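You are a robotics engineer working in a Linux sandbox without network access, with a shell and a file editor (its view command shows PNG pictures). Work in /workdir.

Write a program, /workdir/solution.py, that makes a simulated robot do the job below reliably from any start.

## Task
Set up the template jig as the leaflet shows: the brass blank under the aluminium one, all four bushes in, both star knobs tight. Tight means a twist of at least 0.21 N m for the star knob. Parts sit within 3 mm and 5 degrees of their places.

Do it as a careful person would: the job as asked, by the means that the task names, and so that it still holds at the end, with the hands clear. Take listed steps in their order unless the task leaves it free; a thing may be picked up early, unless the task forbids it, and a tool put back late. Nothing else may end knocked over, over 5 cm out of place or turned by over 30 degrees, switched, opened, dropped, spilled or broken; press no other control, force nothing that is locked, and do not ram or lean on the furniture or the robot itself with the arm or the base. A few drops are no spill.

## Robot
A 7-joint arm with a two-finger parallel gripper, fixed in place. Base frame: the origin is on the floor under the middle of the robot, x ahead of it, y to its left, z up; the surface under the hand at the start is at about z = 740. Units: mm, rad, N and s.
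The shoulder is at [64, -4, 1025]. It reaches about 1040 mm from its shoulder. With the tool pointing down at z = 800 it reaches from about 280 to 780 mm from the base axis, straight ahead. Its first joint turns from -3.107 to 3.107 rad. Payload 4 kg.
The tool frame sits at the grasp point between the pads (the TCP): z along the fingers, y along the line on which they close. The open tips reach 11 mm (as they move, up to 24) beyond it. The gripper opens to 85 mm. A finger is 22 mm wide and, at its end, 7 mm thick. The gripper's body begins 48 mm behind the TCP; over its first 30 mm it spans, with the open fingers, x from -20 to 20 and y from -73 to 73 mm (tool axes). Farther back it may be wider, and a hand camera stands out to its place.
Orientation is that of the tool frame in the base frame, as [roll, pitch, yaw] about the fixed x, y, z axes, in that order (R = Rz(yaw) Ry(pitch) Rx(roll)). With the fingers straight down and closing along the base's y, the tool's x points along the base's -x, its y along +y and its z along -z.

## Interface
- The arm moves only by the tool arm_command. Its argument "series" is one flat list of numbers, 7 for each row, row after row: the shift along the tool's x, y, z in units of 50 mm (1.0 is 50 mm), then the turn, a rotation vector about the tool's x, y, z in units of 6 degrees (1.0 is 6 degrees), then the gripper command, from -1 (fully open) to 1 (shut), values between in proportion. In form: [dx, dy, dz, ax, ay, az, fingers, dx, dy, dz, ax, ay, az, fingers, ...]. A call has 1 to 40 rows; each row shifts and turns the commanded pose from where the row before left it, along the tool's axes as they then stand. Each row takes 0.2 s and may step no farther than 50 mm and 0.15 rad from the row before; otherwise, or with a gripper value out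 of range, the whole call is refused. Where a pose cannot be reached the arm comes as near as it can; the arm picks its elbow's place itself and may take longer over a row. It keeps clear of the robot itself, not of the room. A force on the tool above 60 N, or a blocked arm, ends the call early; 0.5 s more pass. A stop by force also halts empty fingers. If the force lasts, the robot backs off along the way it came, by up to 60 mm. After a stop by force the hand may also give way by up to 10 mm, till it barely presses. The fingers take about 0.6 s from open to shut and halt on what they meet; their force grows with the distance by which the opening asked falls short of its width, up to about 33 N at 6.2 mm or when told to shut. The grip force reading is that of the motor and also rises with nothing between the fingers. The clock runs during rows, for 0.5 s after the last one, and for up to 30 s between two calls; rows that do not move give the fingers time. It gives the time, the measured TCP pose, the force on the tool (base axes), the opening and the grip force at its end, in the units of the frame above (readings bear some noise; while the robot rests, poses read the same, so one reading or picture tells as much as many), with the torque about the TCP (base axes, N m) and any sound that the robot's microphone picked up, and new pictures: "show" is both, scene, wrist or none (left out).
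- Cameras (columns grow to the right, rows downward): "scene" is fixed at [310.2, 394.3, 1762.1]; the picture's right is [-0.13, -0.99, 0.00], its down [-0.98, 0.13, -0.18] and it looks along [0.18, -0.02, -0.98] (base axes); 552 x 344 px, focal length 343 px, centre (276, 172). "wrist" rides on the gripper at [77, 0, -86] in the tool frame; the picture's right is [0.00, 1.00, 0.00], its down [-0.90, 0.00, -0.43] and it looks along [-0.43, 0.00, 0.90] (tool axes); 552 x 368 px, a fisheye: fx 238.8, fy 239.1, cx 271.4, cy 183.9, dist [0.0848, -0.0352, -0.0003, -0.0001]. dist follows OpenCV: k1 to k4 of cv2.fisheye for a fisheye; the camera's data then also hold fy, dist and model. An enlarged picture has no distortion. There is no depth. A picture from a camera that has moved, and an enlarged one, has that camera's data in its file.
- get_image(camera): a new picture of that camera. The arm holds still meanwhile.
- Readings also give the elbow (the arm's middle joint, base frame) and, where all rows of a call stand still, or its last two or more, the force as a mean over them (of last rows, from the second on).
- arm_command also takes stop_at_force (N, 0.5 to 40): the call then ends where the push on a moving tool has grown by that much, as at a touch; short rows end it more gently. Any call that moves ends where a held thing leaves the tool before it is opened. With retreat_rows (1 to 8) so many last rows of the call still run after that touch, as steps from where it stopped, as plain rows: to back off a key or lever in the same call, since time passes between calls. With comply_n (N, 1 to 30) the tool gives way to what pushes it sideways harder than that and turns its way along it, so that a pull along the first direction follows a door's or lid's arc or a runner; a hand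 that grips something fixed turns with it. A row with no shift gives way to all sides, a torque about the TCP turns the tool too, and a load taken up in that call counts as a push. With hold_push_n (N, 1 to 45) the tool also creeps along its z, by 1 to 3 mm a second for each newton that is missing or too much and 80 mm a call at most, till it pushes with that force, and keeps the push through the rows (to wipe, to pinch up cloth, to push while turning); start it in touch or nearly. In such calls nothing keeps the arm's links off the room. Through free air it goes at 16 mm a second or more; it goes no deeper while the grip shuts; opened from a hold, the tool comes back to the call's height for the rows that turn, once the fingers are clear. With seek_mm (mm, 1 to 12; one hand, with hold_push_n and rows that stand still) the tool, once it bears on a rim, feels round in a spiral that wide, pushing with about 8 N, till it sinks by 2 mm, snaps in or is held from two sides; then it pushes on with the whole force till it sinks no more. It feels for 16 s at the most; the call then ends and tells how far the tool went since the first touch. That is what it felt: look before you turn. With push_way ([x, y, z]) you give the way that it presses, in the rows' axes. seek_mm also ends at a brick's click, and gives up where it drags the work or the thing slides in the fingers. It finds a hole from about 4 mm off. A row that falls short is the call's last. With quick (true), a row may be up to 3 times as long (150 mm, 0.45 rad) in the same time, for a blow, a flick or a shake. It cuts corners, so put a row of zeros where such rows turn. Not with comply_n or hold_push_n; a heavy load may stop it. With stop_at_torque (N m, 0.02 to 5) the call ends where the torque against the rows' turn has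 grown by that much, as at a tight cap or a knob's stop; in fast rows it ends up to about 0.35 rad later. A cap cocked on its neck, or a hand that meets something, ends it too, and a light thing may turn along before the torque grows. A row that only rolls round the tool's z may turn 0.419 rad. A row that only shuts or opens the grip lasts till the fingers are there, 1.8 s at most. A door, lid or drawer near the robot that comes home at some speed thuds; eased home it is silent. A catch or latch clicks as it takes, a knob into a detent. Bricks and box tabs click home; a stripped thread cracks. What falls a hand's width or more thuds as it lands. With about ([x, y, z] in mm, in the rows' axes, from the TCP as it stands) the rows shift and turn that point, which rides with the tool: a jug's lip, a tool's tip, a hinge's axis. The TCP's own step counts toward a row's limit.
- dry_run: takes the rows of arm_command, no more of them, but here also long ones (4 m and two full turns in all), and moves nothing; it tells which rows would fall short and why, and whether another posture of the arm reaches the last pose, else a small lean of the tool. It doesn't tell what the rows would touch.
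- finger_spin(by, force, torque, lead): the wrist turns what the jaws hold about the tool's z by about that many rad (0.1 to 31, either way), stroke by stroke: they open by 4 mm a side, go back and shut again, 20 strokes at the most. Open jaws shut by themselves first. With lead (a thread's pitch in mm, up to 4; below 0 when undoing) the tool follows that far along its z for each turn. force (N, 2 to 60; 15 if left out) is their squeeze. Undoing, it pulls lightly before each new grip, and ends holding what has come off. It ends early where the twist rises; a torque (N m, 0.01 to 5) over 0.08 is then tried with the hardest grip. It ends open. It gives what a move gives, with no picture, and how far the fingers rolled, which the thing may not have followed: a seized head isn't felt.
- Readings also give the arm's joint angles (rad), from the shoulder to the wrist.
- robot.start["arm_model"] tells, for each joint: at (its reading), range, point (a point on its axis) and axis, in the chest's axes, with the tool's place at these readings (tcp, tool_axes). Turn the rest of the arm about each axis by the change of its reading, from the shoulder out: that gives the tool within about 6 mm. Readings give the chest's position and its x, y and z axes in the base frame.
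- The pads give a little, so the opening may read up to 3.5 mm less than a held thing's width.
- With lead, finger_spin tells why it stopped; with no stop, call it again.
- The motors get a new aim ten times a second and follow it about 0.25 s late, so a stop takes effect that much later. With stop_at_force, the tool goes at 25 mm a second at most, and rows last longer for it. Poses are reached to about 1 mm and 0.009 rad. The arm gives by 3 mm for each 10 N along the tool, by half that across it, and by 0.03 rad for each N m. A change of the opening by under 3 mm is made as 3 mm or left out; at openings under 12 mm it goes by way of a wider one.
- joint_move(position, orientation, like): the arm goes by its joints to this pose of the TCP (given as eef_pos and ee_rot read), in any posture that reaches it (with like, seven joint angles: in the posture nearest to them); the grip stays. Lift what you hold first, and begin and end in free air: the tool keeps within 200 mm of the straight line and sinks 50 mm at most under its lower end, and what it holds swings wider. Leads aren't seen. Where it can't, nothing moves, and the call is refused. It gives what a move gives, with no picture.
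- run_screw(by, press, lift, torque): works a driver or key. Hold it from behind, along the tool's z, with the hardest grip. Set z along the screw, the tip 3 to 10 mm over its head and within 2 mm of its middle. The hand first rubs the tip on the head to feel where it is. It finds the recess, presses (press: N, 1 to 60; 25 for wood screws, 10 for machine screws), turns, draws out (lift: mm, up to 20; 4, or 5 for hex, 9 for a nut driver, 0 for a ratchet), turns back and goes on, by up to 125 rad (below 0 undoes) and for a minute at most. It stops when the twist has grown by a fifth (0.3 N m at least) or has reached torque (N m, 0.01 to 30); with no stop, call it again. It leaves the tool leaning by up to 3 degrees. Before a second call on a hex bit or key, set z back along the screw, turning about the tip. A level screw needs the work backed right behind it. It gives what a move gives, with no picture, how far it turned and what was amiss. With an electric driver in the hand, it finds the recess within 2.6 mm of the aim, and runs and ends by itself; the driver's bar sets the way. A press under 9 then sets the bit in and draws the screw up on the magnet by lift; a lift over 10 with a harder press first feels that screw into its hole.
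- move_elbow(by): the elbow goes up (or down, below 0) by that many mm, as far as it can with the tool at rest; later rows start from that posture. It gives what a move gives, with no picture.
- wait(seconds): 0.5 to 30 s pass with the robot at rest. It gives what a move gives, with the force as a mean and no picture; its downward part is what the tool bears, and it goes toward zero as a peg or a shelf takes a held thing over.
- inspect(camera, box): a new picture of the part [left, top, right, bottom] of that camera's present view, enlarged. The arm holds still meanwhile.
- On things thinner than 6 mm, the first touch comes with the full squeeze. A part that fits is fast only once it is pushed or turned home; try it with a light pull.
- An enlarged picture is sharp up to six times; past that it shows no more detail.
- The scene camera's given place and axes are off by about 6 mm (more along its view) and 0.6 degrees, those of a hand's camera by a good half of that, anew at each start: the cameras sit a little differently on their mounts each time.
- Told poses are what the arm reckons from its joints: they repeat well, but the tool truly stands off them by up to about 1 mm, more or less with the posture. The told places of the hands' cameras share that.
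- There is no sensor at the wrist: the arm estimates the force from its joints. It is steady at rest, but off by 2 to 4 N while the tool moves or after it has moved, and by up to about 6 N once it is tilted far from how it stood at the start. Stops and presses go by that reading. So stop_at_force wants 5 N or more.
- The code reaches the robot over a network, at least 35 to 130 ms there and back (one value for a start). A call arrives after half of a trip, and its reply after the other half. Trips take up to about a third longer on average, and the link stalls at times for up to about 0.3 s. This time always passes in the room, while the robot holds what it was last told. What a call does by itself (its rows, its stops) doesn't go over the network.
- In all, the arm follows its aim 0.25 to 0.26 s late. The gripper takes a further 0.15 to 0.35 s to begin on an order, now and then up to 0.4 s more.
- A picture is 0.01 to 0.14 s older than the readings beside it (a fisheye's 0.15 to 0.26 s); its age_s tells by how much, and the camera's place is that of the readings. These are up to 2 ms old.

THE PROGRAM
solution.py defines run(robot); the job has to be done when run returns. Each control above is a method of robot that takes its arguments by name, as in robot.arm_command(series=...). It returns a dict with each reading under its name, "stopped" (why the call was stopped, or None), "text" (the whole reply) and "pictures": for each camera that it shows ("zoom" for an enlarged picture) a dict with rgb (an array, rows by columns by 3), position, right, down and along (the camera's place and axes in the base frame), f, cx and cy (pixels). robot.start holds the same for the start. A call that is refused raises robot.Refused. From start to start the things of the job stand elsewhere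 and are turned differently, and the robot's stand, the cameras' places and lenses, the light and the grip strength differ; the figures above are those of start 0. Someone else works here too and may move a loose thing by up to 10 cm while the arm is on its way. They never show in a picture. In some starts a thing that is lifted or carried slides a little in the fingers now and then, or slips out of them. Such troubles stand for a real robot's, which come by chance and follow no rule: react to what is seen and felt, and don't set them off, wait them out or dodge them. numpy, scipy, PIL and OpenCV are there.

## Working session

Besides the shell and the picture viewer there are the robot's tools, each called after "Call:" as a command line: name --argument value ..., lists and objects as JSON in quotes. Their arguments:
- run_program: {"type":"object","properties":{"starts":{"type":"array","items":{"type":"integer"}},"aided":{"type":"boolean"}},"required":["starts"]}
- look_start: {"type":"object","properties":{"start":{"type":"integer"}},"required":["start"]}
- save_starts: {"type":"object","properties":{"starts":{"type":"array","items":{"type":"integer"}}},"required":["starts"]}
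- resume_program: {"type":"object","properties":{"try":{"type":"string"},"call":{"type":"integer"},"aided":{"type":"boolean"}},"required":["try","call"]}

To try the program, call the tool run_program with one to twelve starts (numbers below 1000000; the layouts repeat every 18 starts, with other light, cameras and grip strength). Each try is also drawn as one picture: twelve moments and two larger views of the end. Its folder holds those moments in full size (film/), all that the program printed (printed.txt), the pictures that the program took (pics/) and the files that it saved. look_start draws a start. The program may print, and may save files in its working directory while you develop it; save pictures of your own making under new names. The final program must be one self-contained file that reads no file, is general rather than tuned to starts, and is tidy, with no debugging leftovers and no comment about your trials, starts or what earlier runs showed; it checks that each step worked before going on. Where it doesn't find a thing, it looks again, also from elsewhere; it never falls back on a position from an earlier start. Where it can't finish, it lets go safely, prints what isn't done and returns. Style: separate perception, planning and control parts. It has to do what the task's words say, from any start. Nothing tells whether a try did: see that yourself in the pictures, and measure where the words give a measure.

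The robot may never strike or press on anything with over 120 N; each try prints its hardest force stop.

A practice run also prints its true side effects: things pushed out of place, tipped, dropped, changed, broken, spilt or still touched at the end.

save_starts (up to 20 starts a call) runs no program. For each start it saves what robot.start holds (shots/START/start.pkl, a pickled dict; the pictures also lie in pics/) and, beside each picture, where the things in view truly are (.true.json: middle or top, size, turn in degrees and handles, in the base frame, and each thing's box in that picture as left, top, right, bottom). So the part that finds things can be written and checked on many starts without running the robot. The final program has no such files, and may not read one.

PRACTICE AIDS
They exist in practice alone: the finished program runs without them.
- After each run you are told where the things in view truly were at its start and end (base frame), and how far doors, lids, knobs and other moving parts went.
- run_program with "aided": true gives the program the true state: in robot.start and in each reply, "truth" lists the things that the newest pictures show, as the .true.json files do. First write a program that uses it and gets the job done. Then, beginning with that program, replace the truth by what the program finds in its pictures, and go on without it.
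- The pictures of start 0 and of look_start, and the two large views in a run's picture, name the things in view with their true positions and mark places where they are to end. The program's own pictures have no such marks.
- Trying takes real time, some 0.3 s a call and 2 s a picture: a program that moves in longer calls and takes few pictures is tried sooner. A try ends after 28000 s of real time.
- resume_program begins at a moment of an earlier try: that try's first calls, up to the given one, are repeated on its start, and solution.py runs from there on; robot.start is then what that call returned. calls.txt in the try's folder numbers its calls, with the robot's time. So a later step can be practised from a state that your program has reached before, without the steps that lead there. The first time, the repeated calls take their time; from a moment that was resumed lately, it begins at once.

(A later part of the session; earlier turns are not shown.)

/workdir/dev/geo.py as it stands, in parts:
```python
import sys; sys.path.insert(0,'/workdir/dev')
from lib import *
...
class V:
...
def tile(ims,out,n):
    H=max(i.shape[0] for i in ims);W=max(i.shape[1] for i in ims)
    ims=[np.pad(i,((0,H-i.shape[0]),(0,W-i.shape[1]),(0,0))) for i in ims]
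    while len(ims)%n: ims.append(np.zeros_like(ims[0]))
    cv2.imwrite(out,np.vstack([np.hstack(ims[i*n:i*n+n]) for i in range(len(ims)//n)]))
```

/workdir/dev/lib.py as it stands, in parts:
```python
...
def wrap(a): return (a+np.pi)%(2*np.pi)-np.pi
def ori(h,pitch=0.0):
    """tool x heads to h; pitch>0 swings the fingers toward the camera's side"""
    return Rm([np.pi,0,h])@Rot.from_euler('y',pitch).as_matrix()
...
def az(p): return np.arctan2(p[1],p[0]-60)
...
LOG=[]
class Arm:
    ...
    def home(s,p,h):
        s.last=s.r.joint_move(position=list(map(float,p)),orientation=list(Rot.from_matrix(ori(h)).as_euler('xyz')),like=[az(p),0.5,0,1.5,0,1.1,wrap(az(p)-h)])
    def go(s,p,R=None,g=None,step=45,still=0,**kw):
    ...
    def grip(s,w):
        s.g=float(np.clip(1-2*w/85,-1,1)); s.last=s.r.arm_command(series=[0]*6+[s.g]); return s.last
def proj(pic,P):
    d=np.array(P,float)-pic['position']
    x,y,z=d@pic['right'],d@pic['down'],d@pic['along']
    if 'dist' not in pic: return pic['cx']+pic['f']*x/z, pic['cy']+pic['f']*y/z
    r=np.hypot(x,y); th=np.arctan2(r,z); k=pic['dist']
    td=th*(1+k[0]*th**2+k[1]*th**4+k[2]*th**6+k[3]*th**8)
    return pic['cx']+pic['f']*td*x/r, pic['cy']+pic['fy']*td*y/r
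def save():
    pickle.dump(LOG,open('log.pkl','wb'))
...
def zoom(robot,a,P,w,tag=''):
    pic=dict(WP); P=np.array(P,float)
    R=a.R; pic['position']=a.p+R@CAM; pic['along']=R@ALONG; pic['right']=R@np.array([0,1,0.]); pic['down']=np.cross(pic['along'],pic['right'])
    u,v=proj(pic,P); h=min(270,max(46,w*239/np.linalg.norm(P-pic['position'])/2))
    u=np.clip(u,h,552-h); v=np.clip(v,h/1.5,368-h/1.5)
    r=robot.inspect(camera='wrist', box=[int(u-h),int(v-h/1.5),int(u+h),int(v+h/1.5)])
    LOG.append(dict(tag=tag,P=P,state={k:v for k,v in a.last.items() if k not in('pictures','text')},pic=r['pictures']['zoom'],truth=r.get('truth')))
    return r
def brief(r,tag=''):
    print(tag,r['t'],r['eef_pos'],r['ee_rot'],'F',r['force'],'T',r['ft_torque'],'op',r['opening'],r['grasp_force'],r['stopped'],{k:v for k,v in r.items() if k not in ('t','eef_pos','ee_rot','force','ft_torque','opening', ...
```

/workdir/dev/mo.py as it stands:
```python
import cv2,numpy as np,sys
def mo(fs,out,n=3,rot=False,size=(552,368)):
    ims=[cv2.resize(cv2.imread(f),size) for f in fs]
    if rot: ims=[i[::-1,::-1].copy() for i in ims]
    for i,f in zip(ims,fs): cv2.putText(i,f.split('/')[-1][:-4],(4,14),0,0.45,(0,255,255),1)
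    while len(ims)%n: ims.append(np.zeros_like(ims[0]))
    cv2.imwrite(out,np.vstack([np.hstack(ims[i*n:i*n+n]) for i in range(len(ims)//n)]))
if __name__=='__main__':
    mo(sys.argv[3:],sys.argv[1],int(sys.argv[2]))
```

```bash
cd /workdir; head -c 7000 runs/010_start16/printed.txt
```

```text
pin1 down 14.3 [542.6, 477.6, 797.6] F [-0.8, -1.8, 1.7] op 23.7   
  grip 15.6 [542.6, 477.7, 797.8] F [-0.6, -2.16, 2.05] op 9.9   
  aim [502.   312.6  796.95] [500.9 311.9 832.4]
  insert 27.6 [502.6, 312.2, 797.9] F [-1.2, -0.1, 3.2] op 9.9 stopped in row 19: the force on the tool changed by as much as was asked; the commanded pose now lies on the row's line, as far along as the tool got  
  top z 788.9500874891309
  wait 28.7 [502.7, 312.3, 797.9] F [-2.54, -0.31, 3.49] op 9.9   
pin2 down 36.0 [541.6, 517.0, 796.8] F [0.1, -0.3, 2.0] op 23.7   
  grip 37.2 [541.5, 517.1, 797.0] F [0.3, -0.22, 1.66] op 9.9   
  aim [502.   201.64 796.45] [502.5 202.  832.7]
  insert 48.3 [502.1, 201.6, 796.8] F [-1.8, -0.6, 6.7] op 9.9   
  top z 788.347424628034
  wait 49.4 [502.1, 201.6, 796.8] F [-1.9, -0.63, 6.72] op 9.9   
board down 56.9 [659.2, 190.7, 772.0] F [-0.6, -0.2, 1.7] op 69.9   
  grip 58.6 [659.2, 190.6, 772.1] F [-0.33, -0.99, 1.84] op 55.9   
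  aim [502.   259.6  775.16] [502.1 259.6 817.3]
  insert 69.8 [502.1, 260.1, 776.1] F [-0.2, 0.4, 6.1] op 55.9   
  top z 761.9386354264902
  wait 70.9 [502.1, 260.1, 776.1] F [-0.08, 0.26, 6.52] op 55.9   
brass down 78.6 [487.3, 5.6, 767.9] F [-0.4, -0.9, 1.4] op 69.9   
  grip 80.5 [487.3, 5.6, 768.1] F [0.28, -0.51, 1.26] op 55.9   
  aim [502.   259.6  777.16] [501.6 260.2 820. ]
  insert 93.3 [501.6, 260.3, 781.0] F [-0.6, -1.1, 0.5] op 55.9 stopped in row 23: the force on the tool changed by as much as was asked; the commanded pose now lies on the row's line, as far along as the tool got  
  top z 767.8386354264903
  wait 94.4 [501.8, 260.2, 781.1] F [-0.55, -1.07, 0.53] op 55.9   
alu down 102.1 [659.3, 5.6, 769.4] F [0.3, 0.2, 2.5] op 70.4   
  grip 103.8 [659.7, 5.3, 768.7] F [-0.47, -0.67, 2.06] op 55.9   
  aim [502.   259.6  780.16] [502.2 259.7 822.5]
  insert 116.7 [501.8, 259.8, 784.4] F [1.3, -0.7, 2.7] op 55.9 stopped in row 23: the force on the tool changed by as much as was asked; the commanded pose now lies on the row's line, as far along as the tool got  
  top z 771.2386354264902
  wait 117.8 [501.8, 259.8, 784.4] F [1.38, -0.68, 2.52] op 55.9   
templ down 125.1 [573.1, 4.4, 769.6] F [0.2, -0.4, 1.2] op 69.9   
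  grip 126.8 [573.1, 4.7, 769.5] F [-0.43, -0.38, 1.63] op 55.9   
  aim [502.   259.6  785.16] [501.6 260.  827.4]
  insert 139.4 [502.5, 259.5, 786.7] F [-1.2, -0.4, 6.1] op 55.9   
  top z 776.5386354264904
  wait 140.5 [502.6, 259.5, 786.7] F [-1.23, -0.4, 6.23] op 55.9   
large down 149.6 [343.8, 495.8, 773.5] F [-0.3, -1.3, 3.1] op 32.9   
  grip 150.8 [344.1, 495.8, 773.6] F [0.39, -1.5, 2.29] op 18.9   
  aim [502.   293.6  801.78] [502.4 294.2 838. ]
  insert 161.3 [502.5, 294.4, 802.0] F [-0.7, -2.8, 4.8] op 18.9   
  top z 785.2196305733281
  wait 162.4 [502.5, 294.5, 802.0] F [-0.74, -2.82, 4.79] op 18.9   
small down 171.1 [373.6, 171.9, 775.2] F [0.5, 0.0, 1.0] op 30.4   
  grip 172.5 [373.7, 171.8, 775.0] F [0.76, -0.24, 0.94] op 15.6   
  aim [502.   270.6  801.88] [501.9 270.2 837.8]
  insert 184.4 [502.0, 270.2, 803.4] F [-0.4, -0.3, 3.2] op 15.6 stopped in row 19: the force on the tool changed by as much as was asked; the commanded pose now lies on the row's line, as far along as the tool got  
  top z 786.5236257283278
  wait 185.5 [502.0, 270.3, 803.4] F [-0.33, -0.27, 2.92] op 15.6   
small down 192.8 [340.1, 406.9, 774.9] F [0.2, -0.4, 2.8] op 29.7   
  grip 194.2 [339.8, 407.2, 774.6] F [-0.86, -0.44, 1.83] op 16.1   
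  aim [502.   248.6  801.88] [502.9 248.4 838. ]
  insert 204.3 [502.8, 248.1, 810.0] F [-0.6, -1.0, 2.3] op 16.1 stopped in row 18: the force on the tool changed by as much as was asked; the commanded pose now lies on the row's line, as far along as the tool got  
  top z 793.1236257283279
  wait 205.4 [502.9, 248.2, 810.1] F [-0.69, -1.13, 2.18] op 16.1   
large down 212.9 [645.0, 441.8, 775.3] F [1.3, 0.0, 1.5] op 32.9   
  grip 214.3 [645.0, 441.7, 775.3] F [1.28, -0.03, 1.47] op 0.0   
  aim [502.   219.47 801.01] [502.5 219.5 836.9]
  insert 225.0 [501.5, 219.0, 802.0] F [-1.6, -1.0, 6.2] op 0.0   
  top z 785.989992247919
  wait 226.1 [501.5, 219.0, 802.0] F [-1.55, -1.04, 6.16] op 0.0   
spacer down 233.4 [410.7, 313.4, 770.4] F [0.4, -0.3, 1.7] op 36.1   
  grip 234.8 [410.4, 313.2, 770.9] F [0.8, -0.84, 0.82] op 22.1   
  aim [502.   385.6  785.64] [502.5 386.1 821.4]
  insert 244.6 [502.2, 386.4, 786.8] F [-0.9, -1.2, 6.5] op 22.1   
  top z 776.1553652487765
  wait 245.7 [502.2, 386.4, 786.8] F [-0.86, -1.14, 6.45] op 22.1   
spacer down 253.3 [425.1, 254.9, 770.1] F [1.4, -1.4, 1.7] op 35.6   
  grip 254.5 [425.2, 255.0, 770.3] F [0.66, -0.81, 2.14] op 22.1   
  aim [502.   133.6  785.64] [501.7 133.7 821.5]
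  insert 264.8 [502.3, 133.3, 786.4] F [0.3, -0.1, 2.9] op 22.1 stopped in row 19: the force on the tool changed by as much as was asked; the commanded pose now lies on the row's line, as far along as the tool got  
  top z 775.7553652487766
  wait 265.9 [502.4, 133.3, 786.4] F [0.28, -0.06, 2.76] op 22.1   
clamp down 274.4 [540.3, 585.7, 765.9] F [-0.7, 0.0, 1.7] op 36.1   
  grip 275.6 [540.7, 585.8, 766.7] F [-1.57, -0.87, 2.39] op 22.1   
  aim [502.   152.32 800.54] [502.1 152.1 836.5]
  insert 287.1 [502.4, 152.2, 802.7] F [-0.1, -0.9, 2.3] op 22.1 stopped in row 19: the force on the tool changed by as much as was asked; the commanded pose now lies on the row's line, as far along as the tool got  
  top z 787.1560811609834
  wait 288.2 [502.4, 152.2, 802.7] F [-0.04, -0.87, 2.07] op 22.1   
knob down 296.3 [438.3, 177.7, 781.4] F [1.0, -1.1, 2.8] op 42.8   
  grip 298.1 [438.4, 177.8, 781.5] F [0.85, 0.04, 2.07] op 29.7   
  aim [502.   159.6  826.17] [502.3 159.5 861.4]
  insert 308.1 [502.2, 160.1, 835.4] F [1.1, -0.1, 2.8] op 29.7 stopped in row 16: the force on the tool changed by as much as was asked; the commanded pose now lies on the row's line, as far along as the tool got  
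  top z 823.2283537582944
  wait 309.2 [502.2, 160.1, 835.4] F [1.12, -0.13, 2.79] op 29.7   
t: 374.1
eef_pos: [502.8, 159.4, 832.5]
ee_rot: [-3.131, 0.016, 2.96]
force: [-0.1, -0.5, 2.8]
mean force: [-0.24, -0.54, 2.58]
ft_torque: [-0.24, 0.0, 0.14]
opening: 44.4
grasp_force: 0.0
joint angles: [0.941, 0.803, 0.965, 1.759, -0.764, 0.993, -3.004]
elbow: [247.0, 243.1, 1312.9]
chest position: [-0.2, -0.1, 1024.9]
chest axes: [[1.0, 0.0, 0.0], [0.0, 1.0, 0.0], [0.0, 0.0, 1.0]]
fingers rolled: 17.453
strokes: 6
t: 447.0
eef_pos: [501.9, 159.5, 830.7]
ee_rot: [-3.138, -0.005, 2.969]
force: [-0.6, 0.6, 1.8]
mean force: [-0.54, 0.58, 1.87]
ft_torque: [-0.3, 0.04, 0.08]
opening: 44.4
grasp_force: 0.0
joint angles: [0.906, 0.794, 0.92, 1.747, -0.742, 0.997, -3.011]
elbow: [254.1, 234.0, 1315.8]
chest position: [-0.2, -0.1, 1024.9]
chest axes: [[1.0, 0.0, 0.0], [0.0, 1.0, 0.0], [0.0, 0.0, 1.0]]
fingers rolled: 15.708
strokes: 6
t: 486.1
eef_pos: [502.3, 159.8, 830.5]
ee_rot: [3.131, -0.001, -0.995]
force: [0.3, -0.5, 0.2]
mean force: [0.09, -0.15, 0.29]
ft_to
```

```bash
cd /workdir; cat > dev/show.py <<'E'
import sys,pickle,cv2,numpy as np
sys.path.insert(0,'/workdir/dev')
from geo import tile
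L=pickle.load(open(sys.argv[1],'rb')); sz=int(sys.argv[2]); n=int(sys.argv[3]); keys=sys.argv[4:]
ims=[]
for i,e in enumerate(L):
    if any(k==str(i) or (not k.isdigit() and k in e['tag']) for k in keys):
        im=e['pic']['rgb'][...,::-1]; im=cv2.resize(im,(sz,sz*im.shape[0]//im.shape[1]),interpolation=cv2.INTER_AREA)
        cv2.putText(im,f"{i} {e['tag']}",(4,14),0,0.45,(0,255,255),1); ims.append(im)
tile(ims,'/workdir/dev/a.png',n)
E
python3 dev/show.py runs/010_start16/log.pkl 330 5 2 6 10 14 22 26 30 42 50 54 11 23 35 51 55 0 4 24 48 52
```

```text
(no output)
```

View /workdir/dev/a.png

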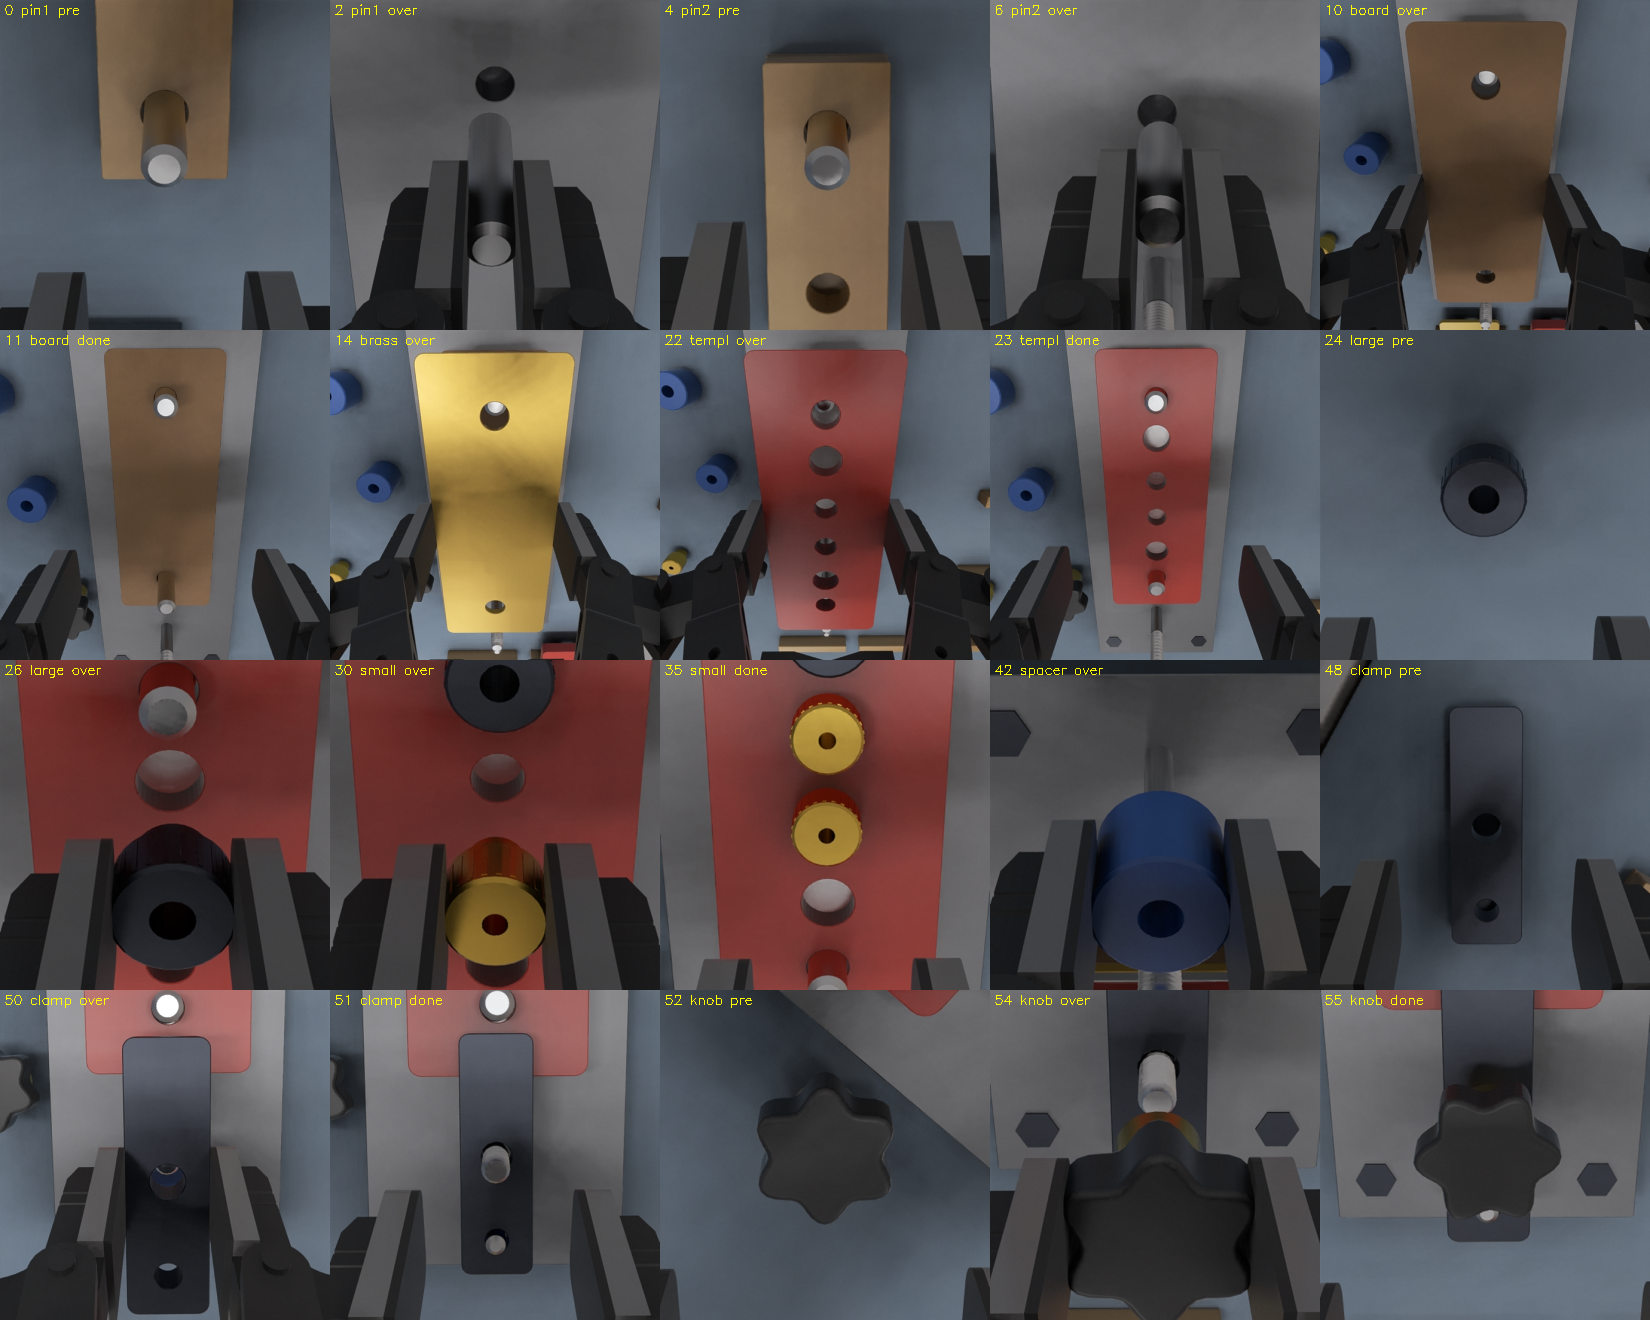

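```bash
cd /workdir; cat > dev/exp2.py <<'E'
import time
def tip(w): return 11+np.sqrt(57.15**2-(w/2-5.1)**2)-43.2
def things(t):
    if isinstance(t,dict): t=t.get('things',[x for v in t.values() if isinstance(v,dict) for x in v.get('things',[])])
    return t
def run(robot):
    a=Arm(robot); T=things(robot.start['truth']); t0=time.time()
    a.home(a.p,az(a.p))
    T=things(robot.get_image(camera='scene')['truth'])+T
    for name,w,depth in [('brass blank',56,7),('drill bush',18,8),('star knob',29,12),('strap clamp',22,8),('locating pin',10,16),('heel spacer',22,12)]:
        c=[t for t in T if name in t['name'] and np.hypot(t['centre'][0]-60,t['centre'][1])<690]
        if not c: continue
        t=c[0]; src=np.array(t['centre'][:2]+[t['foot_top_z'][1]])
        h=np.radians(t['yaw']); h+=np.pi*round(wrap(az(src)-h)/np.pi)
        R=ori(h); p=src+[0,0,tip(w)-depth]
        a.go(p+[0,0,70],R,g=1-2*(w+14)/85); a.go(p,R,step=25); r=a.grip(0); w0=r['opening']; p=a.p
        def rel():
            r=zoom(robot,a,a.p+[0,0,-15],60 if w<50 else 150,name)
            u=min((u for u in things(r['truth']) if name in u['name']),key=lambda u:np.linalg.norm(u['centre']-a.p),default=None)
            return None if u is None else (a.R.T@(u['centre']-a.p),u['tilt'])
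        r=a.go(p+[0,0,70],R); o1=r['opening']; s1=r['stopped']
        r=a.go(p+[0,0,90]-200*np.array([np.cos(az(p)+1.2),np.sin(az(p)+1.2),0]),R); o2=r['opening']; s2=r['stopped']
        r=a.go(p+[0,0,70],R,still=2)
        print(name,'op',w0,o1,o2,r['opening'],s1 or '',s2 or '',r['stopped'] or '',r.get('sound',''),'was',R.T@(t['centre']-p),'is',rel())
        a.go(p+[0,0,2],R,step=25); a.grip(w+14); a.go(p+[0,0,70],R)
    print('real',time.time()-t0); save()
E
cat dev/lib.py dev/exp2.py > solution.py
```

```text
(no output)
```

Call:
run_program --starts '[1,2,4,5,6,8]' --aided true

```text
start 1: the program ran to its end; ended at 87 s after 62 calls; force stops 0; side effects: none; picture: runs/011_start1/film.png
truly, at the start (base frame, mm): locating pin middle [478.0, -541.0, 766.0], turned 180.0 degrees; brown backing board middle [190.0, -658.0, 755.0], turned 180.0 degrees; brass blank middle [5.0, -486.0, 753.0], turned 180.0 degrees; long aluminium blank middle [5.0, -658.0, 753.0], turned 180.0 degrees; red drill template middle [5.0, -572.0, 756.0], turned 180.0 degrees; large drill bush middle [583.0, -511.0, 749.0], turned 15.0 degrees; small drill bush middle [155.0, -383.0, 749.0], turned 108.0 degrees; small drill bush middle [210.0, -380.0, 749.0], turned -7.0 degrees; large drill bush middle [502.0, -589.0, 749.0], turned 89.0 degrees; blue heel spacer middle [539.0, -447.0, 750.0], turned 172.0 degrees; strap clamp middle [465.0, -427.0, 745.0], turned -114.0 degrees; blue heel spacer middle [387.0, -397.0, 750.0], turned 39.0 degrees; strap clamp middle [274.0, -401.0, 745.0], turned 35.0 degrees; star knob middle [178.0, -594.0, 754.0], turned 70.0 degrees; star knob middle [302.0, -670.0, 754.0], turned 81.0 degrees
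truly, at the end (base frame, mm): locating pin middle [522.0, -541.0, 766.0], turned 180.0 degrees; locating pin middle [477.0, -541.0, 766.0], turned 180.0 degrees; brown backing board middle [190.0, -658.0, 755.0], turned 180.0 degrees; brass blank middle [4.0, -486.0, 753.0], turned 180.0 degrees; long aluminium blank middle [5.0, -658.0, 753.0], turned 180.0 degrees; red drill template middle [5.0, -572.0, 756.0], turned 180.0 degrees; large drill bush middle [583.0, -511.0, 749.0], turned 15.0 degrees; small drill bush middle [155.0, -382.0, 749.0], turned 107.0 degrees; small drill bush middle [210.0, -380.0, 749.0], turned -7.0 degrees; large drill bush middle [502.0, -589.0, 749.0], turned 89.0 degrees; blue heel spacer middle [538.0, -447.0, 750.0], turned 172.0 degrees; strap clamp middle [465.0, -427.0, 745.0], turned -114.0 degrees; blue heel spacer middle [387.0, -397.0, 750.0], turned 39.0 degrees; strap clamp middle [274.0, -401.0, 745.0], turned 35.0 degrees; star knob middle [177.0, -595.0, 754.0], turned 70.0 degrees; star knob middle [302.0, -670.0, 754.0], turned 81.0 degrees
brass blank op 56.0 56.0 56.0 56.0     was [ 0.5 -0.2 15.4] is (array([ 0.56, -0.5 , 14.3 ]), 0)
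drill bush op 16.0 16.0 16.0 16.0     was [ 0.86  0.59 25.7 ] is (array([ 0.79, -0.73, 26.5 ]), 0)
star knob op 29.2 29.2 29.2 29.2     was [-0.98 -0.07 27.3 ] is (array([-0.51, -0.06, 26.7 ]), 1)
strap clamp op 22.0 22.0 22.0 22.0     was [-0.04 -0.09 22.  ] is (array([ 0.33, -0.16, 21.5 ]), 0)
locating pin op 10.1 10.1 10.1 10.1     was [-0.6  0.1 32.3] is (array([-1.14,  0.19, 31.6 ]), 1)
heel spacer op 22.0 22.0 22.0 22.0     was [-0.66 -0.41 22.1 ] is (array([-0.61, -0.76, 21.9 ]), 0)
real 91.70801591873169

start 2: the program ran to its end; ended at 79 s after 52 calls; force stops 1, the hardest at 62 N; side effects: none; picture: runs/011_start2/film.png
truly, at the start (base frame, mm): locating pin middle [522.0, -491.0, 766.0], turned 180.0 degrees; locating pin middle [478.0, -491.0, 766.0], turned 180.0 degrees; brown backing board middle [190.0, -608.0, 755.0], turned 180.0 degrees; brass blank middle [5.0, -436.0, 753.0], turned 180.0 degrees; long aluminium blank middle [5.0, -608.0, 753.0], turned 180.0 degrees; red drill template middle [5.0, -522.0, 756.0], turned 180.0 degrees; large drill bush middle [383.0, -361.0, 749.0], turned -144.0 degrees; small drill bush middle [548.0, -650.0, 749.0], turned -147.0 degrees; small drill bush middle [318.0, -631.0, 749.0], turned -99.0 degrees; large drill bush middle [591.0, -500.0, 749.0], turned 167.0 degrees; blue heel spacer middle [578.0, -583.0, 750.0], turned 73.0 degrees; strap clamp middle [393.0, -649.0, 745.0], turned -19.0 degrees; blue heel spacer middle [586.0, -355.0, 750.0], turned 159.0 degrees; strap clamp middle [494.0, -579.0, 745.0], turned 27.0 degrees; star knob middle [263.0, -313.0, 754.0], turned 43.0 degrees; star knob middle [390.0, -253.0, 754.0], turned 48.0 degrees
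truly, at the end (base frame, mm): locating pin middle [521.0, -490.0, 766.0], turned -180.0 degrees; locating pin middle [478.0, -491.0, 766.0], turned 180.0 degrees; brown backing board middle [190.0, -608.0, 755.0], turned 180.0 degrees; brass blank middle [4.0, -436.0, 753.0], turned -180.0 degrees; long aluminium blank middle [5.0, -608.0, 753.0], turned 180.0 degrees; red drill template middle [5.0, -522.0, 756.0], turned 180.0 degrees; large drill bush middle [382.0, -361.0, 749.0], turned -143.0 degrees; small drill bush middle [548.0, -650.0, 749.0], turned -147.0 degrees; small drill bush middle [318.0, -631.0, 749.0], turned -99.0 degrees; large drill bush middle [591.0, -500.0, 749.0], turned 167.0 degrees; blue heel spacer middle [578.0, -583.0, 750.0], turned 73.0 degrees; strap clamp middle [393.0, -649.0, 745.0], turned -19.0 degrees; blue heel spacer middle [586.0, -355.0, 750.0], turned 159.0 degrees; strap clamp middle [494.0, -579.0, 745.0], turned 27.0 degrees; star knob middle [262.0, -312.0, 754.0], turned 43.0 degrees; star knob middle [390.0, -253.0, 754.0], turned 48.0 degrees
brass blank op 55.9 55.9 55.9 55.9     was [ 0.1  0.1 15.6] is (array([-0.07,  0.01, 14.5 ]), 0)
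drill bush op 18.8 18.8 18.8 18.8     was [ 0.01  0.5  26.1 ] is (array([-0.99,  0.2 , 26.6 ]), 1)
star knob op 29.2 29.2 29.2 29.2     was [ 0.21 -0.08 26.3 ] is (array([ 0.08,  0.18, 25.6 ]), 0)
locating pin op 10.0 10.0 10.0 10.0     was [-0.  -0.1 32.1] is (array([-0.6 ,  0.29, 31.5 ]), 1)
heel spacer op 0.0 0.0 0.0 0.0     was [ 14.78 -27.63  85.3 ] is (array([ 13.68, -31.29, 154.33]), 0)
real 75.22686219215393

start 4: the program ran to its end; ended at 91 s after 62 calls; force stops 0; side effects: none; picture: runs/011_start4/film.png
truly, at the start (base frame, mm): locating pin middle [541.0, 522.0, 766.0], turned -90.0 degrees; locating pin middle [541.0, 478.0, 766.0], turned -90.0 degrees; brown backing board middle [658.0, 190.0, 755.0], turned -90.0 degrees; brass blank middle [486.0, 5.0, 753.0], turned -90.0 degrees; long aluminium blank middle [658.0, 5.0, 753.0], turned -90.0 degrees; red drill template middle [572.0, 5.0, 756.0], turned -90.0 degrees; large drill bush middle [627.0, 495.0, 749.0], turned 40.0 degrees; small drill bush middle [404.0, 306.0, 749.0], turned 70.0 degrees; small drill bush middle [355.0, 349.0, 749.0], turned 30.0 degrees; large drill bush middle [632.0, 422.0, 749.0], turned -75.0 degrees; blue heel spacer middle [629.0, 306.0, 750.0], turned 173.0 degrees; strap clamp middle [386.0, 442.0, 745.0], turned -170.0 degrees; blue heel spacer middle [675.0, 548.0, 750.0], turned -149.0 degrees; strap clamp middle [451.0, 553.0, 745.0], turned -43.0 degrees; star knob middle [538.0, 590.0, 754.0], turned 100.0 degrees; star knob middle [375.0, 516.0, 754.0], turned 62.0 degrees
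truly, at the end (base frame, mm): locating pin middle [541.0, 522.0, 766.0], turned -90.0 degrees; locating pin middle [541.0, 478.0, 766.0], turned -101.0 degrees; brown backing board middle [658.0, 190.0, 755.0], turned -90.0 degrees; brass blank middle [487.0, 5.0, 753.0], turned -90.0 degrees; long aluminium blank middle [658.0, 5.0, 753.0], turned -90.0 degrees; red drill template middle [572.0, 5.0, 756.0], turned -90.0 degrees; large drill bush middle [627.0, 495.0, 749.0], turned 40.0 degrees; small drill bush middle [403.0, 306.0, 749.0], turned 56.0 degrees; small drill bush middle [355.0, 349.0, 749.0], turned 30.0 degrees; large drill bush middle [632.0, 422.0, 749.0], turned -75.0 degrees; blue heel spacer middle [629.0, 307.0, 750.0], turned 172.0 degrees; strap clamp middle [387.0, 441.0, 745.0], turned -170.0 degrees; blue heel spacer middle [675.0, 548.0, 750.0], turned -149.0 degrees; strap clamp middle [451.0, 553.0, 745.0], turned -43.0 degrees; star knob middle [538.0, 590.0, 754.0], turned 100.0 degrees; star knob middle [376.0, 516.0, 754.0], turned 62.0 degrees
brass blank op 56.2 56.2 56.2 56.2     was [ 0.9 -0.4 14.6] is (array([ 0.78, -0.49, 13.8 ]), 0)
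drill bush op 15.8 15.5 15.5 15.5     was [-1.36  1.24 25.1 ] is (array([-2.26, -0.31, 25.1 ]), 0)
star knob op 29.5 29.5 29.5 29.5     was [-0.01 -0.22 27.4 ] is (array([-0.46,  0.04, 26.8 ]), 1)
strap clamp op 22.0 22.0 22.0 22.0     was [-0.13  0.18 20.8 ] is (array([-0.51,  0.03, 20.5 ]), 0)
locating pin op 10.1 10.1 10.1 9.7     was [ 0.2  0.6 30.9] is (array([ 0.15,  0.58, 30.4 ]), 1)
heel spacer op 22.0 22.0 22.0 22.0     was [-0.44  0.56 22.2 ] is (array([ 0.05,  0.32, 21.6 ]), 0)
real 93.12500953674316

start 5: the program ran to its end; ended at 91 s after 62 calls; force stops 0; side effects: none; picture: runs/011_start5/film.png
truly, at the start (base frame, mm): locating pin middle [541.0, 522.0, 766.0], turned -90.0 degrees; locating pin middle [541.0, 478.0, 766.0], turned -90.0 degrees; brown backing board middle [658.0, 190.0, 755.0], turned -90.0 degrees; brass blank middle [486.0, 5.0, 753.0], turned -90.0 degrees; long aluminium blank middle [658.0, 5.0, 753.0], turned -90.0 degrees; red drill template middle [572.0, 5.0, 756.0], turned -90.0 degrees; large drill bush middle [418.0, 397.0, 749.0], turned -110.0 degrees; small drill bush middle [590.0, 425.0, 749.0], turned 21.0 degrees; small drill bush middle [605.0, 363.0, 749.0], turned -14.0 degrees; large drill bush middle [321.0, 542.0, 749.0], turned -10.0 degrees; blue heel spacer middle [410.0, 173.0, 750.0], turned 2.0 degrees; strap clamp middle [656.0, 339.0, 745.0], turned -109.0 degrees; blue heel spacer middle [637.0, 493.0, 750.0], turned 76.0 degrees; strap clamp middle [709.0, 559.0, 745.0], turned 116.0 degrees; star knob middle [591.0, 518.0, 754.0], turned -91.0 degrees; star knob middle [391.0, 495.0, 754.0], turned -155.0 degrees
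truly, at the end (base frame, mm): locating pin middle [541.0, 522.0, 766.0], turned -90.0 degrees; locating pin middle [541.0, 477.0, 766.0], turned -90.0 degrees; brown backing board middle [658.0, 190.0, 755.0], turned -90.0 degrees; brass blank middle [487.0, 5.0, 753.0], turned -90.0 degrees; long aluminium blank middle [658.0, 5.0, 753.0], turned -90.0 degrees; red drill template middle [572.0, 5.0, 756.0], turned -90.0 degrees; large drill bush middle [417.0, 398.0, 749.0], turned -110.0 degrees; small drill bush middle [590.0, 425.0, 749.0], turned 21.0 degrees; small drill bush middle [605.0, 363.0, 749.0], turned -14.0 degrees; large drill bush middle [321.0, 542.0, 749.0], turned -10.0 degrees; blue heel spacer middle [411.0, 173.0, 750.0], turned 2.0 degrees; strap clamp middle [657.0, 337.0, 745.0], turned -109.0 degrees; blue heel spacer middle [637.0, 493.0, 750.0], turned 76.0 degrees; strap clamp middle [709.0, 559.0, 745.0], turned 116.0 degrees; star knob middle [591.0, 518.0, 754.0], turned -91.0 degrees; star knob middle [391.0, 495.0, 754.0], turned -155.0 degrees
brass blank op 55.9 55.9 55.9 55.9     was [ 0.7 -0.8 15.1] is (array([ 0.63, -0.28, 14.6 ]), 0)
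drill bush op 18.8 18.8 18.8 18.8     was [-1.11  1.04 25.4 ] is (array([-1.13, -0.04, 25.2 ]), 1)
star knob op 29.2 29.2 29.2 29.2     was [ 0.27  0.13 26.9 ] is (array([ 0.63, -0.07, 26.7 ]), 0)
strap clamp op 22.1 22.1 22.1 22.1     was [ 0.11 -1.2  21.  ] is (array([-0.73, -0.51, 23.  ]), 1)
locating pin op 10.0 10.0 10.0 10.0     was [-1.1  0.3 32.1] is (array([-1.74, -0.28, 31.  ]), 1)
heel spacer op 22.1 22.1 22.1 22.1     was [ 0.01 -0.2  22.1 ] is (array([ 0.65,  0.36, 21.9 ]), 0)
real 91.12843918800354

start 6: the program ran to its end; ended at 61 s after 42 calls; force stops 0; side effects: none; picture: runs/011_start6/film.png
truly, at the start (base frame, mm): locating pin middle [572.0, -541.0, 766.0], turned 180.0 degrees; locating pin middle [528.0, -541.0, 766.0], turned 180.0 degrees; brown backing board middle [240.0, -658.0, 755.0], turned 180.0 degrees; brass blank middle [55.0, -486.0, 753.0], turned 180.0 degrees; long aluminium blank middle [55.0, -658.0, 753.0], turned 180.0 degrees; red drill template middle [55.0, -572.0, 756.0], turned 180.0 degrees; large drill bush middle [335.0, -327.0, 749.0], turned 180.0 degrees; small drill bush middle [188.0, -272.0, 749.0], turned 140.0 degrees; small drill bush middle [253.0, -421.0, 749.0], turned -49.0 degrees; large drill bush middle [436.0, -399.0, 749.0], turned 83.0 degrees; blue heel spacer middle [479.0, -685.0, 750.0], turned 141.0 degrees; strap clamp middle [279.0, -583.0, 745.0], turned -50.0 degrees; blue heel spacer middle [380.0, -631.0, 750.0], turned -102.0 degrees; strap clamp middle [485.0, -597.0, 745.0], turned -131.0 degrees; star knob middle [406.0, -314.0, 754.0], turned -142.0 degrees; star knob middle [573.0, -426.0, 754.0], turned -131.0 degrees
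truly, at the end (base frame, mm): locating pin middle [572.0, -541.0, 766.0], turned 180.0 degrees; locating pin middle [528.0, -541.0, 766.0], turned 180.0 degrees; brown backing board middle [240.0, -658.0, 755.0], turned 180.0 degrees; brass blank middle [55.0, -487.0, 753.0], turned -180.0 degrees; long aluminium blank middle [55.0, -658.0, 753.0], turned 180.0 degrees; red drill template middle [55.0, -572.0, 756.0], turned 180.0 degrees; large drill bush middle [337.0, -350.0, 749.0], turned 177.0 degrees; small drill bush middle [188.0, -272.0, 749.0], turned 140.0 degrees; small drill bush middle [253.0, -421.0, 749.0], turned -49.0 degrees; large drill bush middle [436.0, -399.0, 749.0], turned 83.0 degrees; blue heel spacer middle [479.0, -685.0, 750.0], turned 141.0 degrees; strap clamp middle [279.0, -583.0, 745.0], turned -50.0 degrees; blue heel spacer middle [380.0, -631.0, 750.0], turned -102.0 degrees; strap clamp middle [485.0, -597.0, 745.0], turned -131.0 degrees; star knob middle [405.0, -314.0, 754.0], turned -143.0 degrees; star knob middle [573.0, -426.0, 754.0], turned -131.0 degrees
brass blank op 56.0 56.0 56.0 56.0     was [ 0.3 -0.2 15.5] is (array([-0.07, -0.32, 14.7 ]), 0)
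drill bush op 18.9 0.0 0.0 0.0 stopped in row 2: the held thing left the tool; the commanded pose is now the measured one    was [ 1.   0.3 25.2] is (array([ 1.97, 12.65, 94.48]), 66)
star knob op 29.7 29.7 29.7 29.7     was [ 0.19  0.4  27.  ] is (array([-0.09,  0.29, 26.8 ]), 0)
strap clamp op 22.0 22.0 22.0 22.0     was [ 0.26 -0.31 21.9 ] is (array([ 0.06,  0.21, 22.7 ]), 0)
real 62.52463936805725

start 8: the program ran to its end; ended at 75 s after 52 calls; force stops 0; side effects: none; picture: runs/011_start8/film.png
truly, at the start (base frame, mm): locating pin middle [572.0, -491.0, 766.0], turned 180.0 degrees; locating pin middle [528.0, -491.0, 766.0], turned 180.0 degrees; brown backing board middle [240.0, -608.0, 755.0], turned -180.0 degrees; brass blank middle [55.0, -436.0, 753.0], turned -180.0 degrees; long aluminium blank middle [55.0, -608.0, 753.0], turned -180.0 degrees; red drill template middle [55.0, -522.0, 756.0], turned -180.0 degrees; large drill bush middle [565.0, -432.0, 749.0], turned -34.0 degrees; small drill bush middle [643.0, -486.0, 749.0], turned 149.0 degrees; small drill bush middle [299.0, -374.0, 749.0], turned 154.0 degrees; large drill bush middle [227.0, -370.0, 749.0], turned -103.0 degrees; blue heel spacer middle [544.0, -360.0, 750.0], turned 37.0 degrees; strap clamp middle [514.0, -588.0, 745.0], turned -126.0 degrees; blue heel spacer middle [413.0, -306.0, 750.0], turned -44.0 degrees; strap clamp middle [653.0, -554.0, 745.0], turned 168.0 degrees; star knob middle [603.0, -654.0, 754.0], turned -144.0 degrees; star knob middle [317.0, -285.0, 754.0], turned 147.0 degrees
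truly, at the end (base frame, mm): locating pin middle [572.0, -491.0, 766.0], turned 180.0 degrees; locating pin middle [528.0, -491.0, 766.0], turned -180.0 degrees; brown backing board middle [240.0, -608.0, 755.0], turned -180.0 degrees; brass blank middle [55.0, -437.0, 753.0], turned -180.0 degrees; long aluminium blank middle [55.0, -608.0, 753.0], turned -180.0 degrees; red drill template middle [55.0, -522.0, 756.0], turned -180.0 degrees; large drill bush middle [565.0, -432.0, 749.0], turned -35.0 degrees; small drill bush middle [643.0, -486.0, 749.0], turned 149.0 degrees; blue heel spacer middle [543.0, -361.0, 750.0], turned 37.0 degrees; strap clamp middle [514.0, -588.0, 745.0], turned -126.0 degrees; blue heel spacer middle [413.0, -306.0, 750.0], turned -44.0 degrees; strap clamp middle [653.0, -554.0, 745.0], turned 168.0 degrees; star knob middle [603.0, -654.0, 754.0], turned -144.0 degrees; star knob middle [317.0, -285.0, 754.0], turned 148.0 degrees
brass blank op 56.0 56.0 56.0 56.0     was [ 0.9 -0.6 15.6] is (array([ 0.73, -0.92, 15.3 ]), 0)
drill bush op 18.8 18.8 18.8 18.8     was [ 0.23  1.41 25.7 ] is (array([ 0.25,  0.26, 26.5 ]), 1)
star knob op 29.6 29.6 29.6 29.6     was [ 0.39  0.23 26.6 ] is (array([ 0.83,  0.49, 26.1 ]), 1)
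locating pin op 10.1 10.1 10.1 10.1     was [ 0.1 -0.5 33.2] is (array([ 0.47,  1.18, 32.7 ]), 0)
heel spacer op 22.0 22.0 22.0 22.0     was [ 0.26  0.32 23.1 ] is (array([ 0.31,  1.28, 21.9 ]), 0)
real 78.96476984024048
```

```bash
cd /workdir; ls runs/011_start2/film runs/011_start2/pics | tr '\n' ' '; tail -12 runs/011_start2/calls.txt; python3 dev/mo.py dev/a.png 3 runs/011_start2/film/1[01]*.png $(ls runs/011_start2/pics/*_scene.png | tail -1) $(ls runs/011_start6/pics/*zoom.png | sed -n 2p) runs/011_start6/film/11* $(ls runs/011_start2/pics/*zoom.png | tail -1)
```

```text
runs/011_start2/film: 00_0s.png 01_5s.png 02_11s.png 03_25s.png 04_31s.png 05_40s.png 06_46s.png 07_51s.png 08_56s.png 09_69s.png 10_75s.png 11_79s.png  runs/011_start2/pics: 000_scene.json 000_scene.png 000_wrist.json 000_wrist.png 002_scene.json 002_scene.png 010_zoom.json 010_zoom.png 023_zoom.json 023_zoom.png 035_zoom.json 035_zoom.png 048_zoom.json 048_zoom.png 060_zoom.json 060_zoom.png 41 65.2 s arm_command
42 66.2 s arm_command
43 67.5 s arm_command
44 69.0 s arm_command
45 70.2 s arm_command
46 71.1 s arm_command
47 72.7 s arm_command
48 74.6 s arm_command
49 74.7 s inspect
50 75.8 s arm_command
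51 77.2 s arm_command
52 78.6 s arm_command
```

View /workdir/dev/a.png

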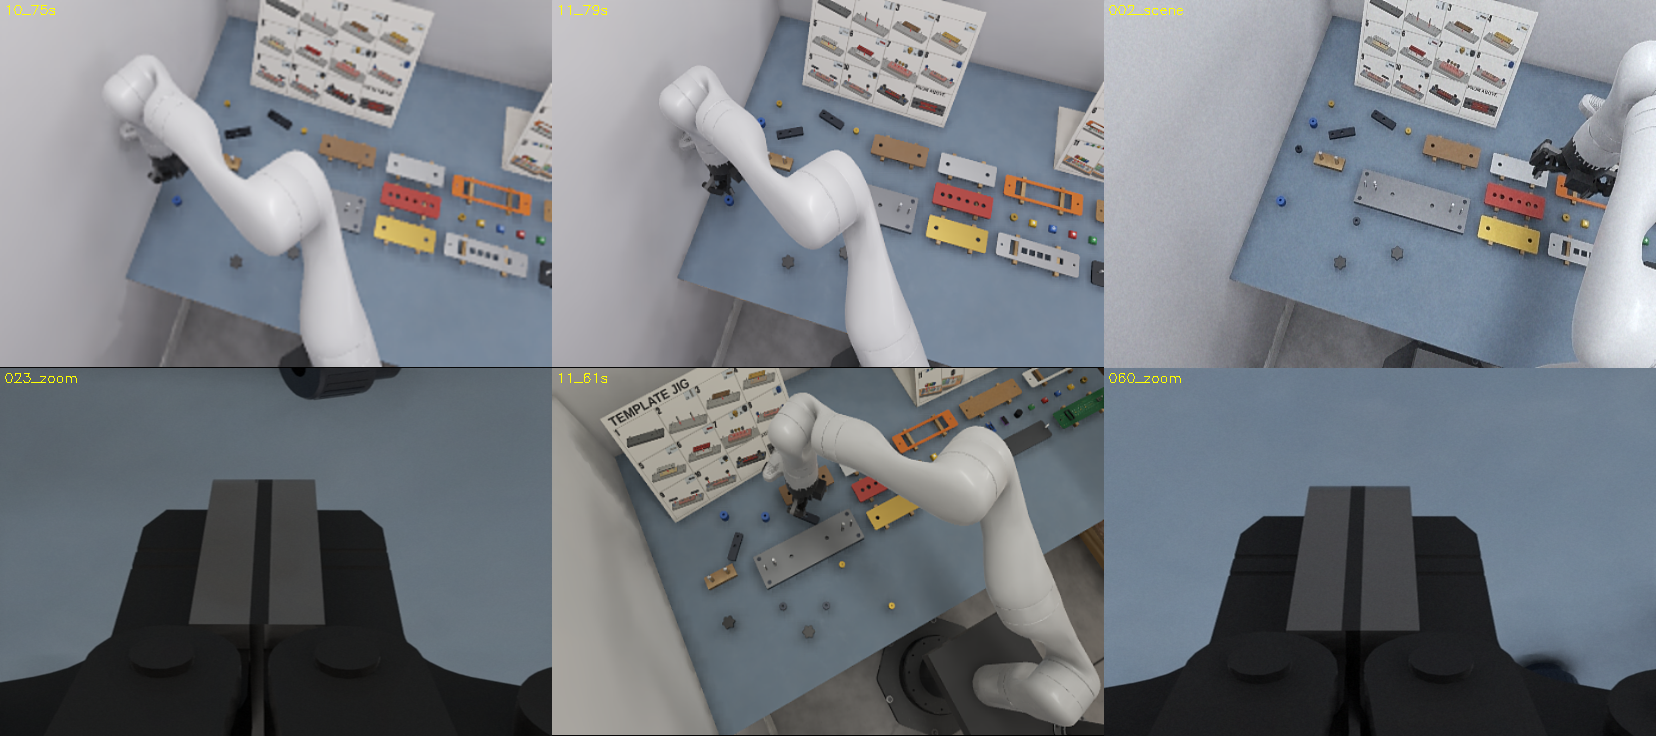

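```bash
cd /workdir; cat > dev/exp3.py <<'E'
def run(robot):
    a=Arm(robot); sc=robot.start['pictures']['scene']
    a.home([450,250,1050],0.5)
    P=np.array([640,330,1150.]); h=0.5
    def shot(tag):
        u,v=proj(sc,a.p-a.R[:,2]*90)
        r=robot.inspect(camera='scene',box=[int(u-110),int(max(0,v-110)),int(u+110),int(max(0,v-110)+220)])
        LOG.append(dict(tag=tag,state={k:v for k,v in a.last.items() if k!='pictures'},pic=r['pictures']['zoom']))
    P=np.array([520,370,1150.]); h=az(P)
    R=ori(h,1.5); brief(a.go(P,R,still=2)); shot('top85'); a.grip(24); shot('top24')
    rows=[0,0,0,0,0,15/6,a.g]*6+[0,0,0,0,0,0,a.g]*2
    a.last=robot.arm_command(series=rows); brief(a.last); shot('side')
    a.last=robot.arm_command(series=rows); brief(a.last); shot('under24'); a.grip(85); shot('under85'); a.grip(60); shot('under60')
    save()
E
cat dev/lib.py dev/exp3.py > solution.py
```

```text
(no output)
```

Call:
run_program --starts '[4]'

```text
start 4: the program ran to its end; ended at 20 s after 13 calls; force stops 0; side effects: none; picture: runs/012_start4/film.png
truly, at the start (base frame, mm): locating pin middle [541.0, 522.0, 766.0], turned -90.0 degrees; locating pin middle [541.0, 478.0, 766.0], turned -90.0 degrees; brown backing board middle [658.0, 190.0, 755.0], turned -90.0 degrees; brass blank middle [486.0, 5.0, 753.0], turned -90.0 degrees; long aluminium blank middle [658.0, 5.0, 753.0], turned -90.0 degrees; red drill template middle [572.0, 5.0, 756.0], turned -90.0 degrees; large drill bush middle [627.0, 495.0, 749.0], turned 40.0 degrees; small drill bush middle [404.0, 306.0, 749.0], turned 70.0 degrees; small drill bush middle [355.0, 349.0, 749.0], turned 30.0 degrees; large drill bush middle [632.0, 422.0, 749.0], turned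 -75.0 degrees; blue heel spacer middle [629.0, 306.0, 750.0], turned 173.0 degrees; strap clamp middle [386.0, 442.0, 745.0], turned -170.0 degrees; blue heel spacer middle [675.0, 548.0, 750.0], turned -149.0 degrees; strap clamp middle [451.0, 553.0, 745.0], turned -43.0 degrees; star knob middle [538.0, 590.0, 754.0], turned 100.0 degrees; star knob middle [375.0, 516.0, 754.0], turned 62.0 degrees
truly, at the end (base frame, mm): locating pin middle [541.0, 522.0, 766.0], turned -90.0 degrees; locating pin middle [541.0, 478.0, 766.0], turned -90.0 degrees; brown backing board middle [658.0, 190.0, 755.0], turned -90.0 degrees; brass blank middle [486.0, 5.0, 753.0], turned -90.0 degrees; long aluminium blank middle [658.0, 5.0, 753.0], turned -90.0 degrees; red drill template middle [572.0, 5.0, 756.0], turned -90.0 degrees; large drill bush middle [627.0, 495.0, 749.0], turned 40.0 degrees; small drill bush middle [404.0, 306.0, 749.0], turned 70.0 degrees; small drill bush middle [355.0, 349.0, 749.0], turned 30.0 degrees; large drill bush middle [632.0, 422.0, 749.0], turned -75.0 degrees; blue heel spacer middle [629.0, 306.0, 750.0], turned 173.0 degrees; strap clamp middle [386.0, 442.0, 745.0], turned -170.0 degrees; blue heel spacer middle [675.0, 548.0, 750.0], turned -149.0 degrees; strap clamp middle [451.0, 553.0, 745.0], turned -43.0 degrees; star knob middle [538.0, 590.0, 754.0], turned 100.0 degrees; star knob middle [375.0, 516.0, 754.0], turned 62.0 degrees
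 11.4 [520.4, 369.8, 1149.6] [-3.128, -1.497, 0.658] F [2.2, -1.1, -0.8] T [0.25, 0.13, 0.22] op 85.3 0.0 None {'mean force': [1.9, -1.68, -0.67]}
 15.1 [520.5, 369.7, 1149.7] [-1.646, -0.002, -0.899] F [3.9, -1.4, 1.6] T [0.13, 0.35, 0.59] op 24.5 0.0 None {'mean force': [3.27, -1.51, 0.8]}
 17.3 [520.7, 369.5, 1149.4] [-3.105, 1.496, -2.435] F [-0.2, -1.2, -0.2] T [0.23, 0.29, 0.19] op 24.5 0.0 None {'mean force': [0.44, -1.43, 0.83]}
```

```bash
cd /workdir; cat > dev/t4.py <<'E'
from geo import *
L=pickle.load(open('runs/012_start4/log.pkl','rb')); ims=[]
for e in L[1:5]:
    v=V(e); v.R,v.c=v.R0,v.c0; ax=0 if e['tag']=='side' else 1
    res=0.45; A,Z=np.meshgrid(np.arange(-90,130,res),np.arange(-240,50,res))
    P=np.zeros(A.shape+(3,)); P[...,ax]=A; P[...,2]=Z
    uv=v.proj(P@v.tR.T+v.tp).astype(np.float32); im=cv2.remap(v.rgb,uv[...,0],uv[...,1],cv2.INTER_LINEAR)
    im=(255*(im/255.)**0.6).astype(np.uint8)[...,::-1].copy()
    for a in range(-80,130,20): x=int((a+90)/res); cv2.line(im,(x,0),(x,700),(0,200,0) if a else (0,0,255),1); cv2.putText(im,str(a),(x,10),0,.35,(0,0,255))
    for a in range(-220,50,20): y=int((a+240)/res); cv2.line(im,(0,y),(700,y),(0,200,0) if a else (0,0,255),1); cv2.putText(im,str(a),(0,y),0,.35,(0,0,255))
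    print(e['tag'],v.tR.T@(v.c-v.tp)); ims.append(im)
tile(ims,'dev/a.png',4)
E
python3 dev/t4.py
```

```text
top24 [ 588.36  -72.55 -272.32]
side [ -70.39 -587.63 -273.79]
under24 [-588.1    69.84 -273.7 ]
under85 [-588.01   69.11 -273.59]
```

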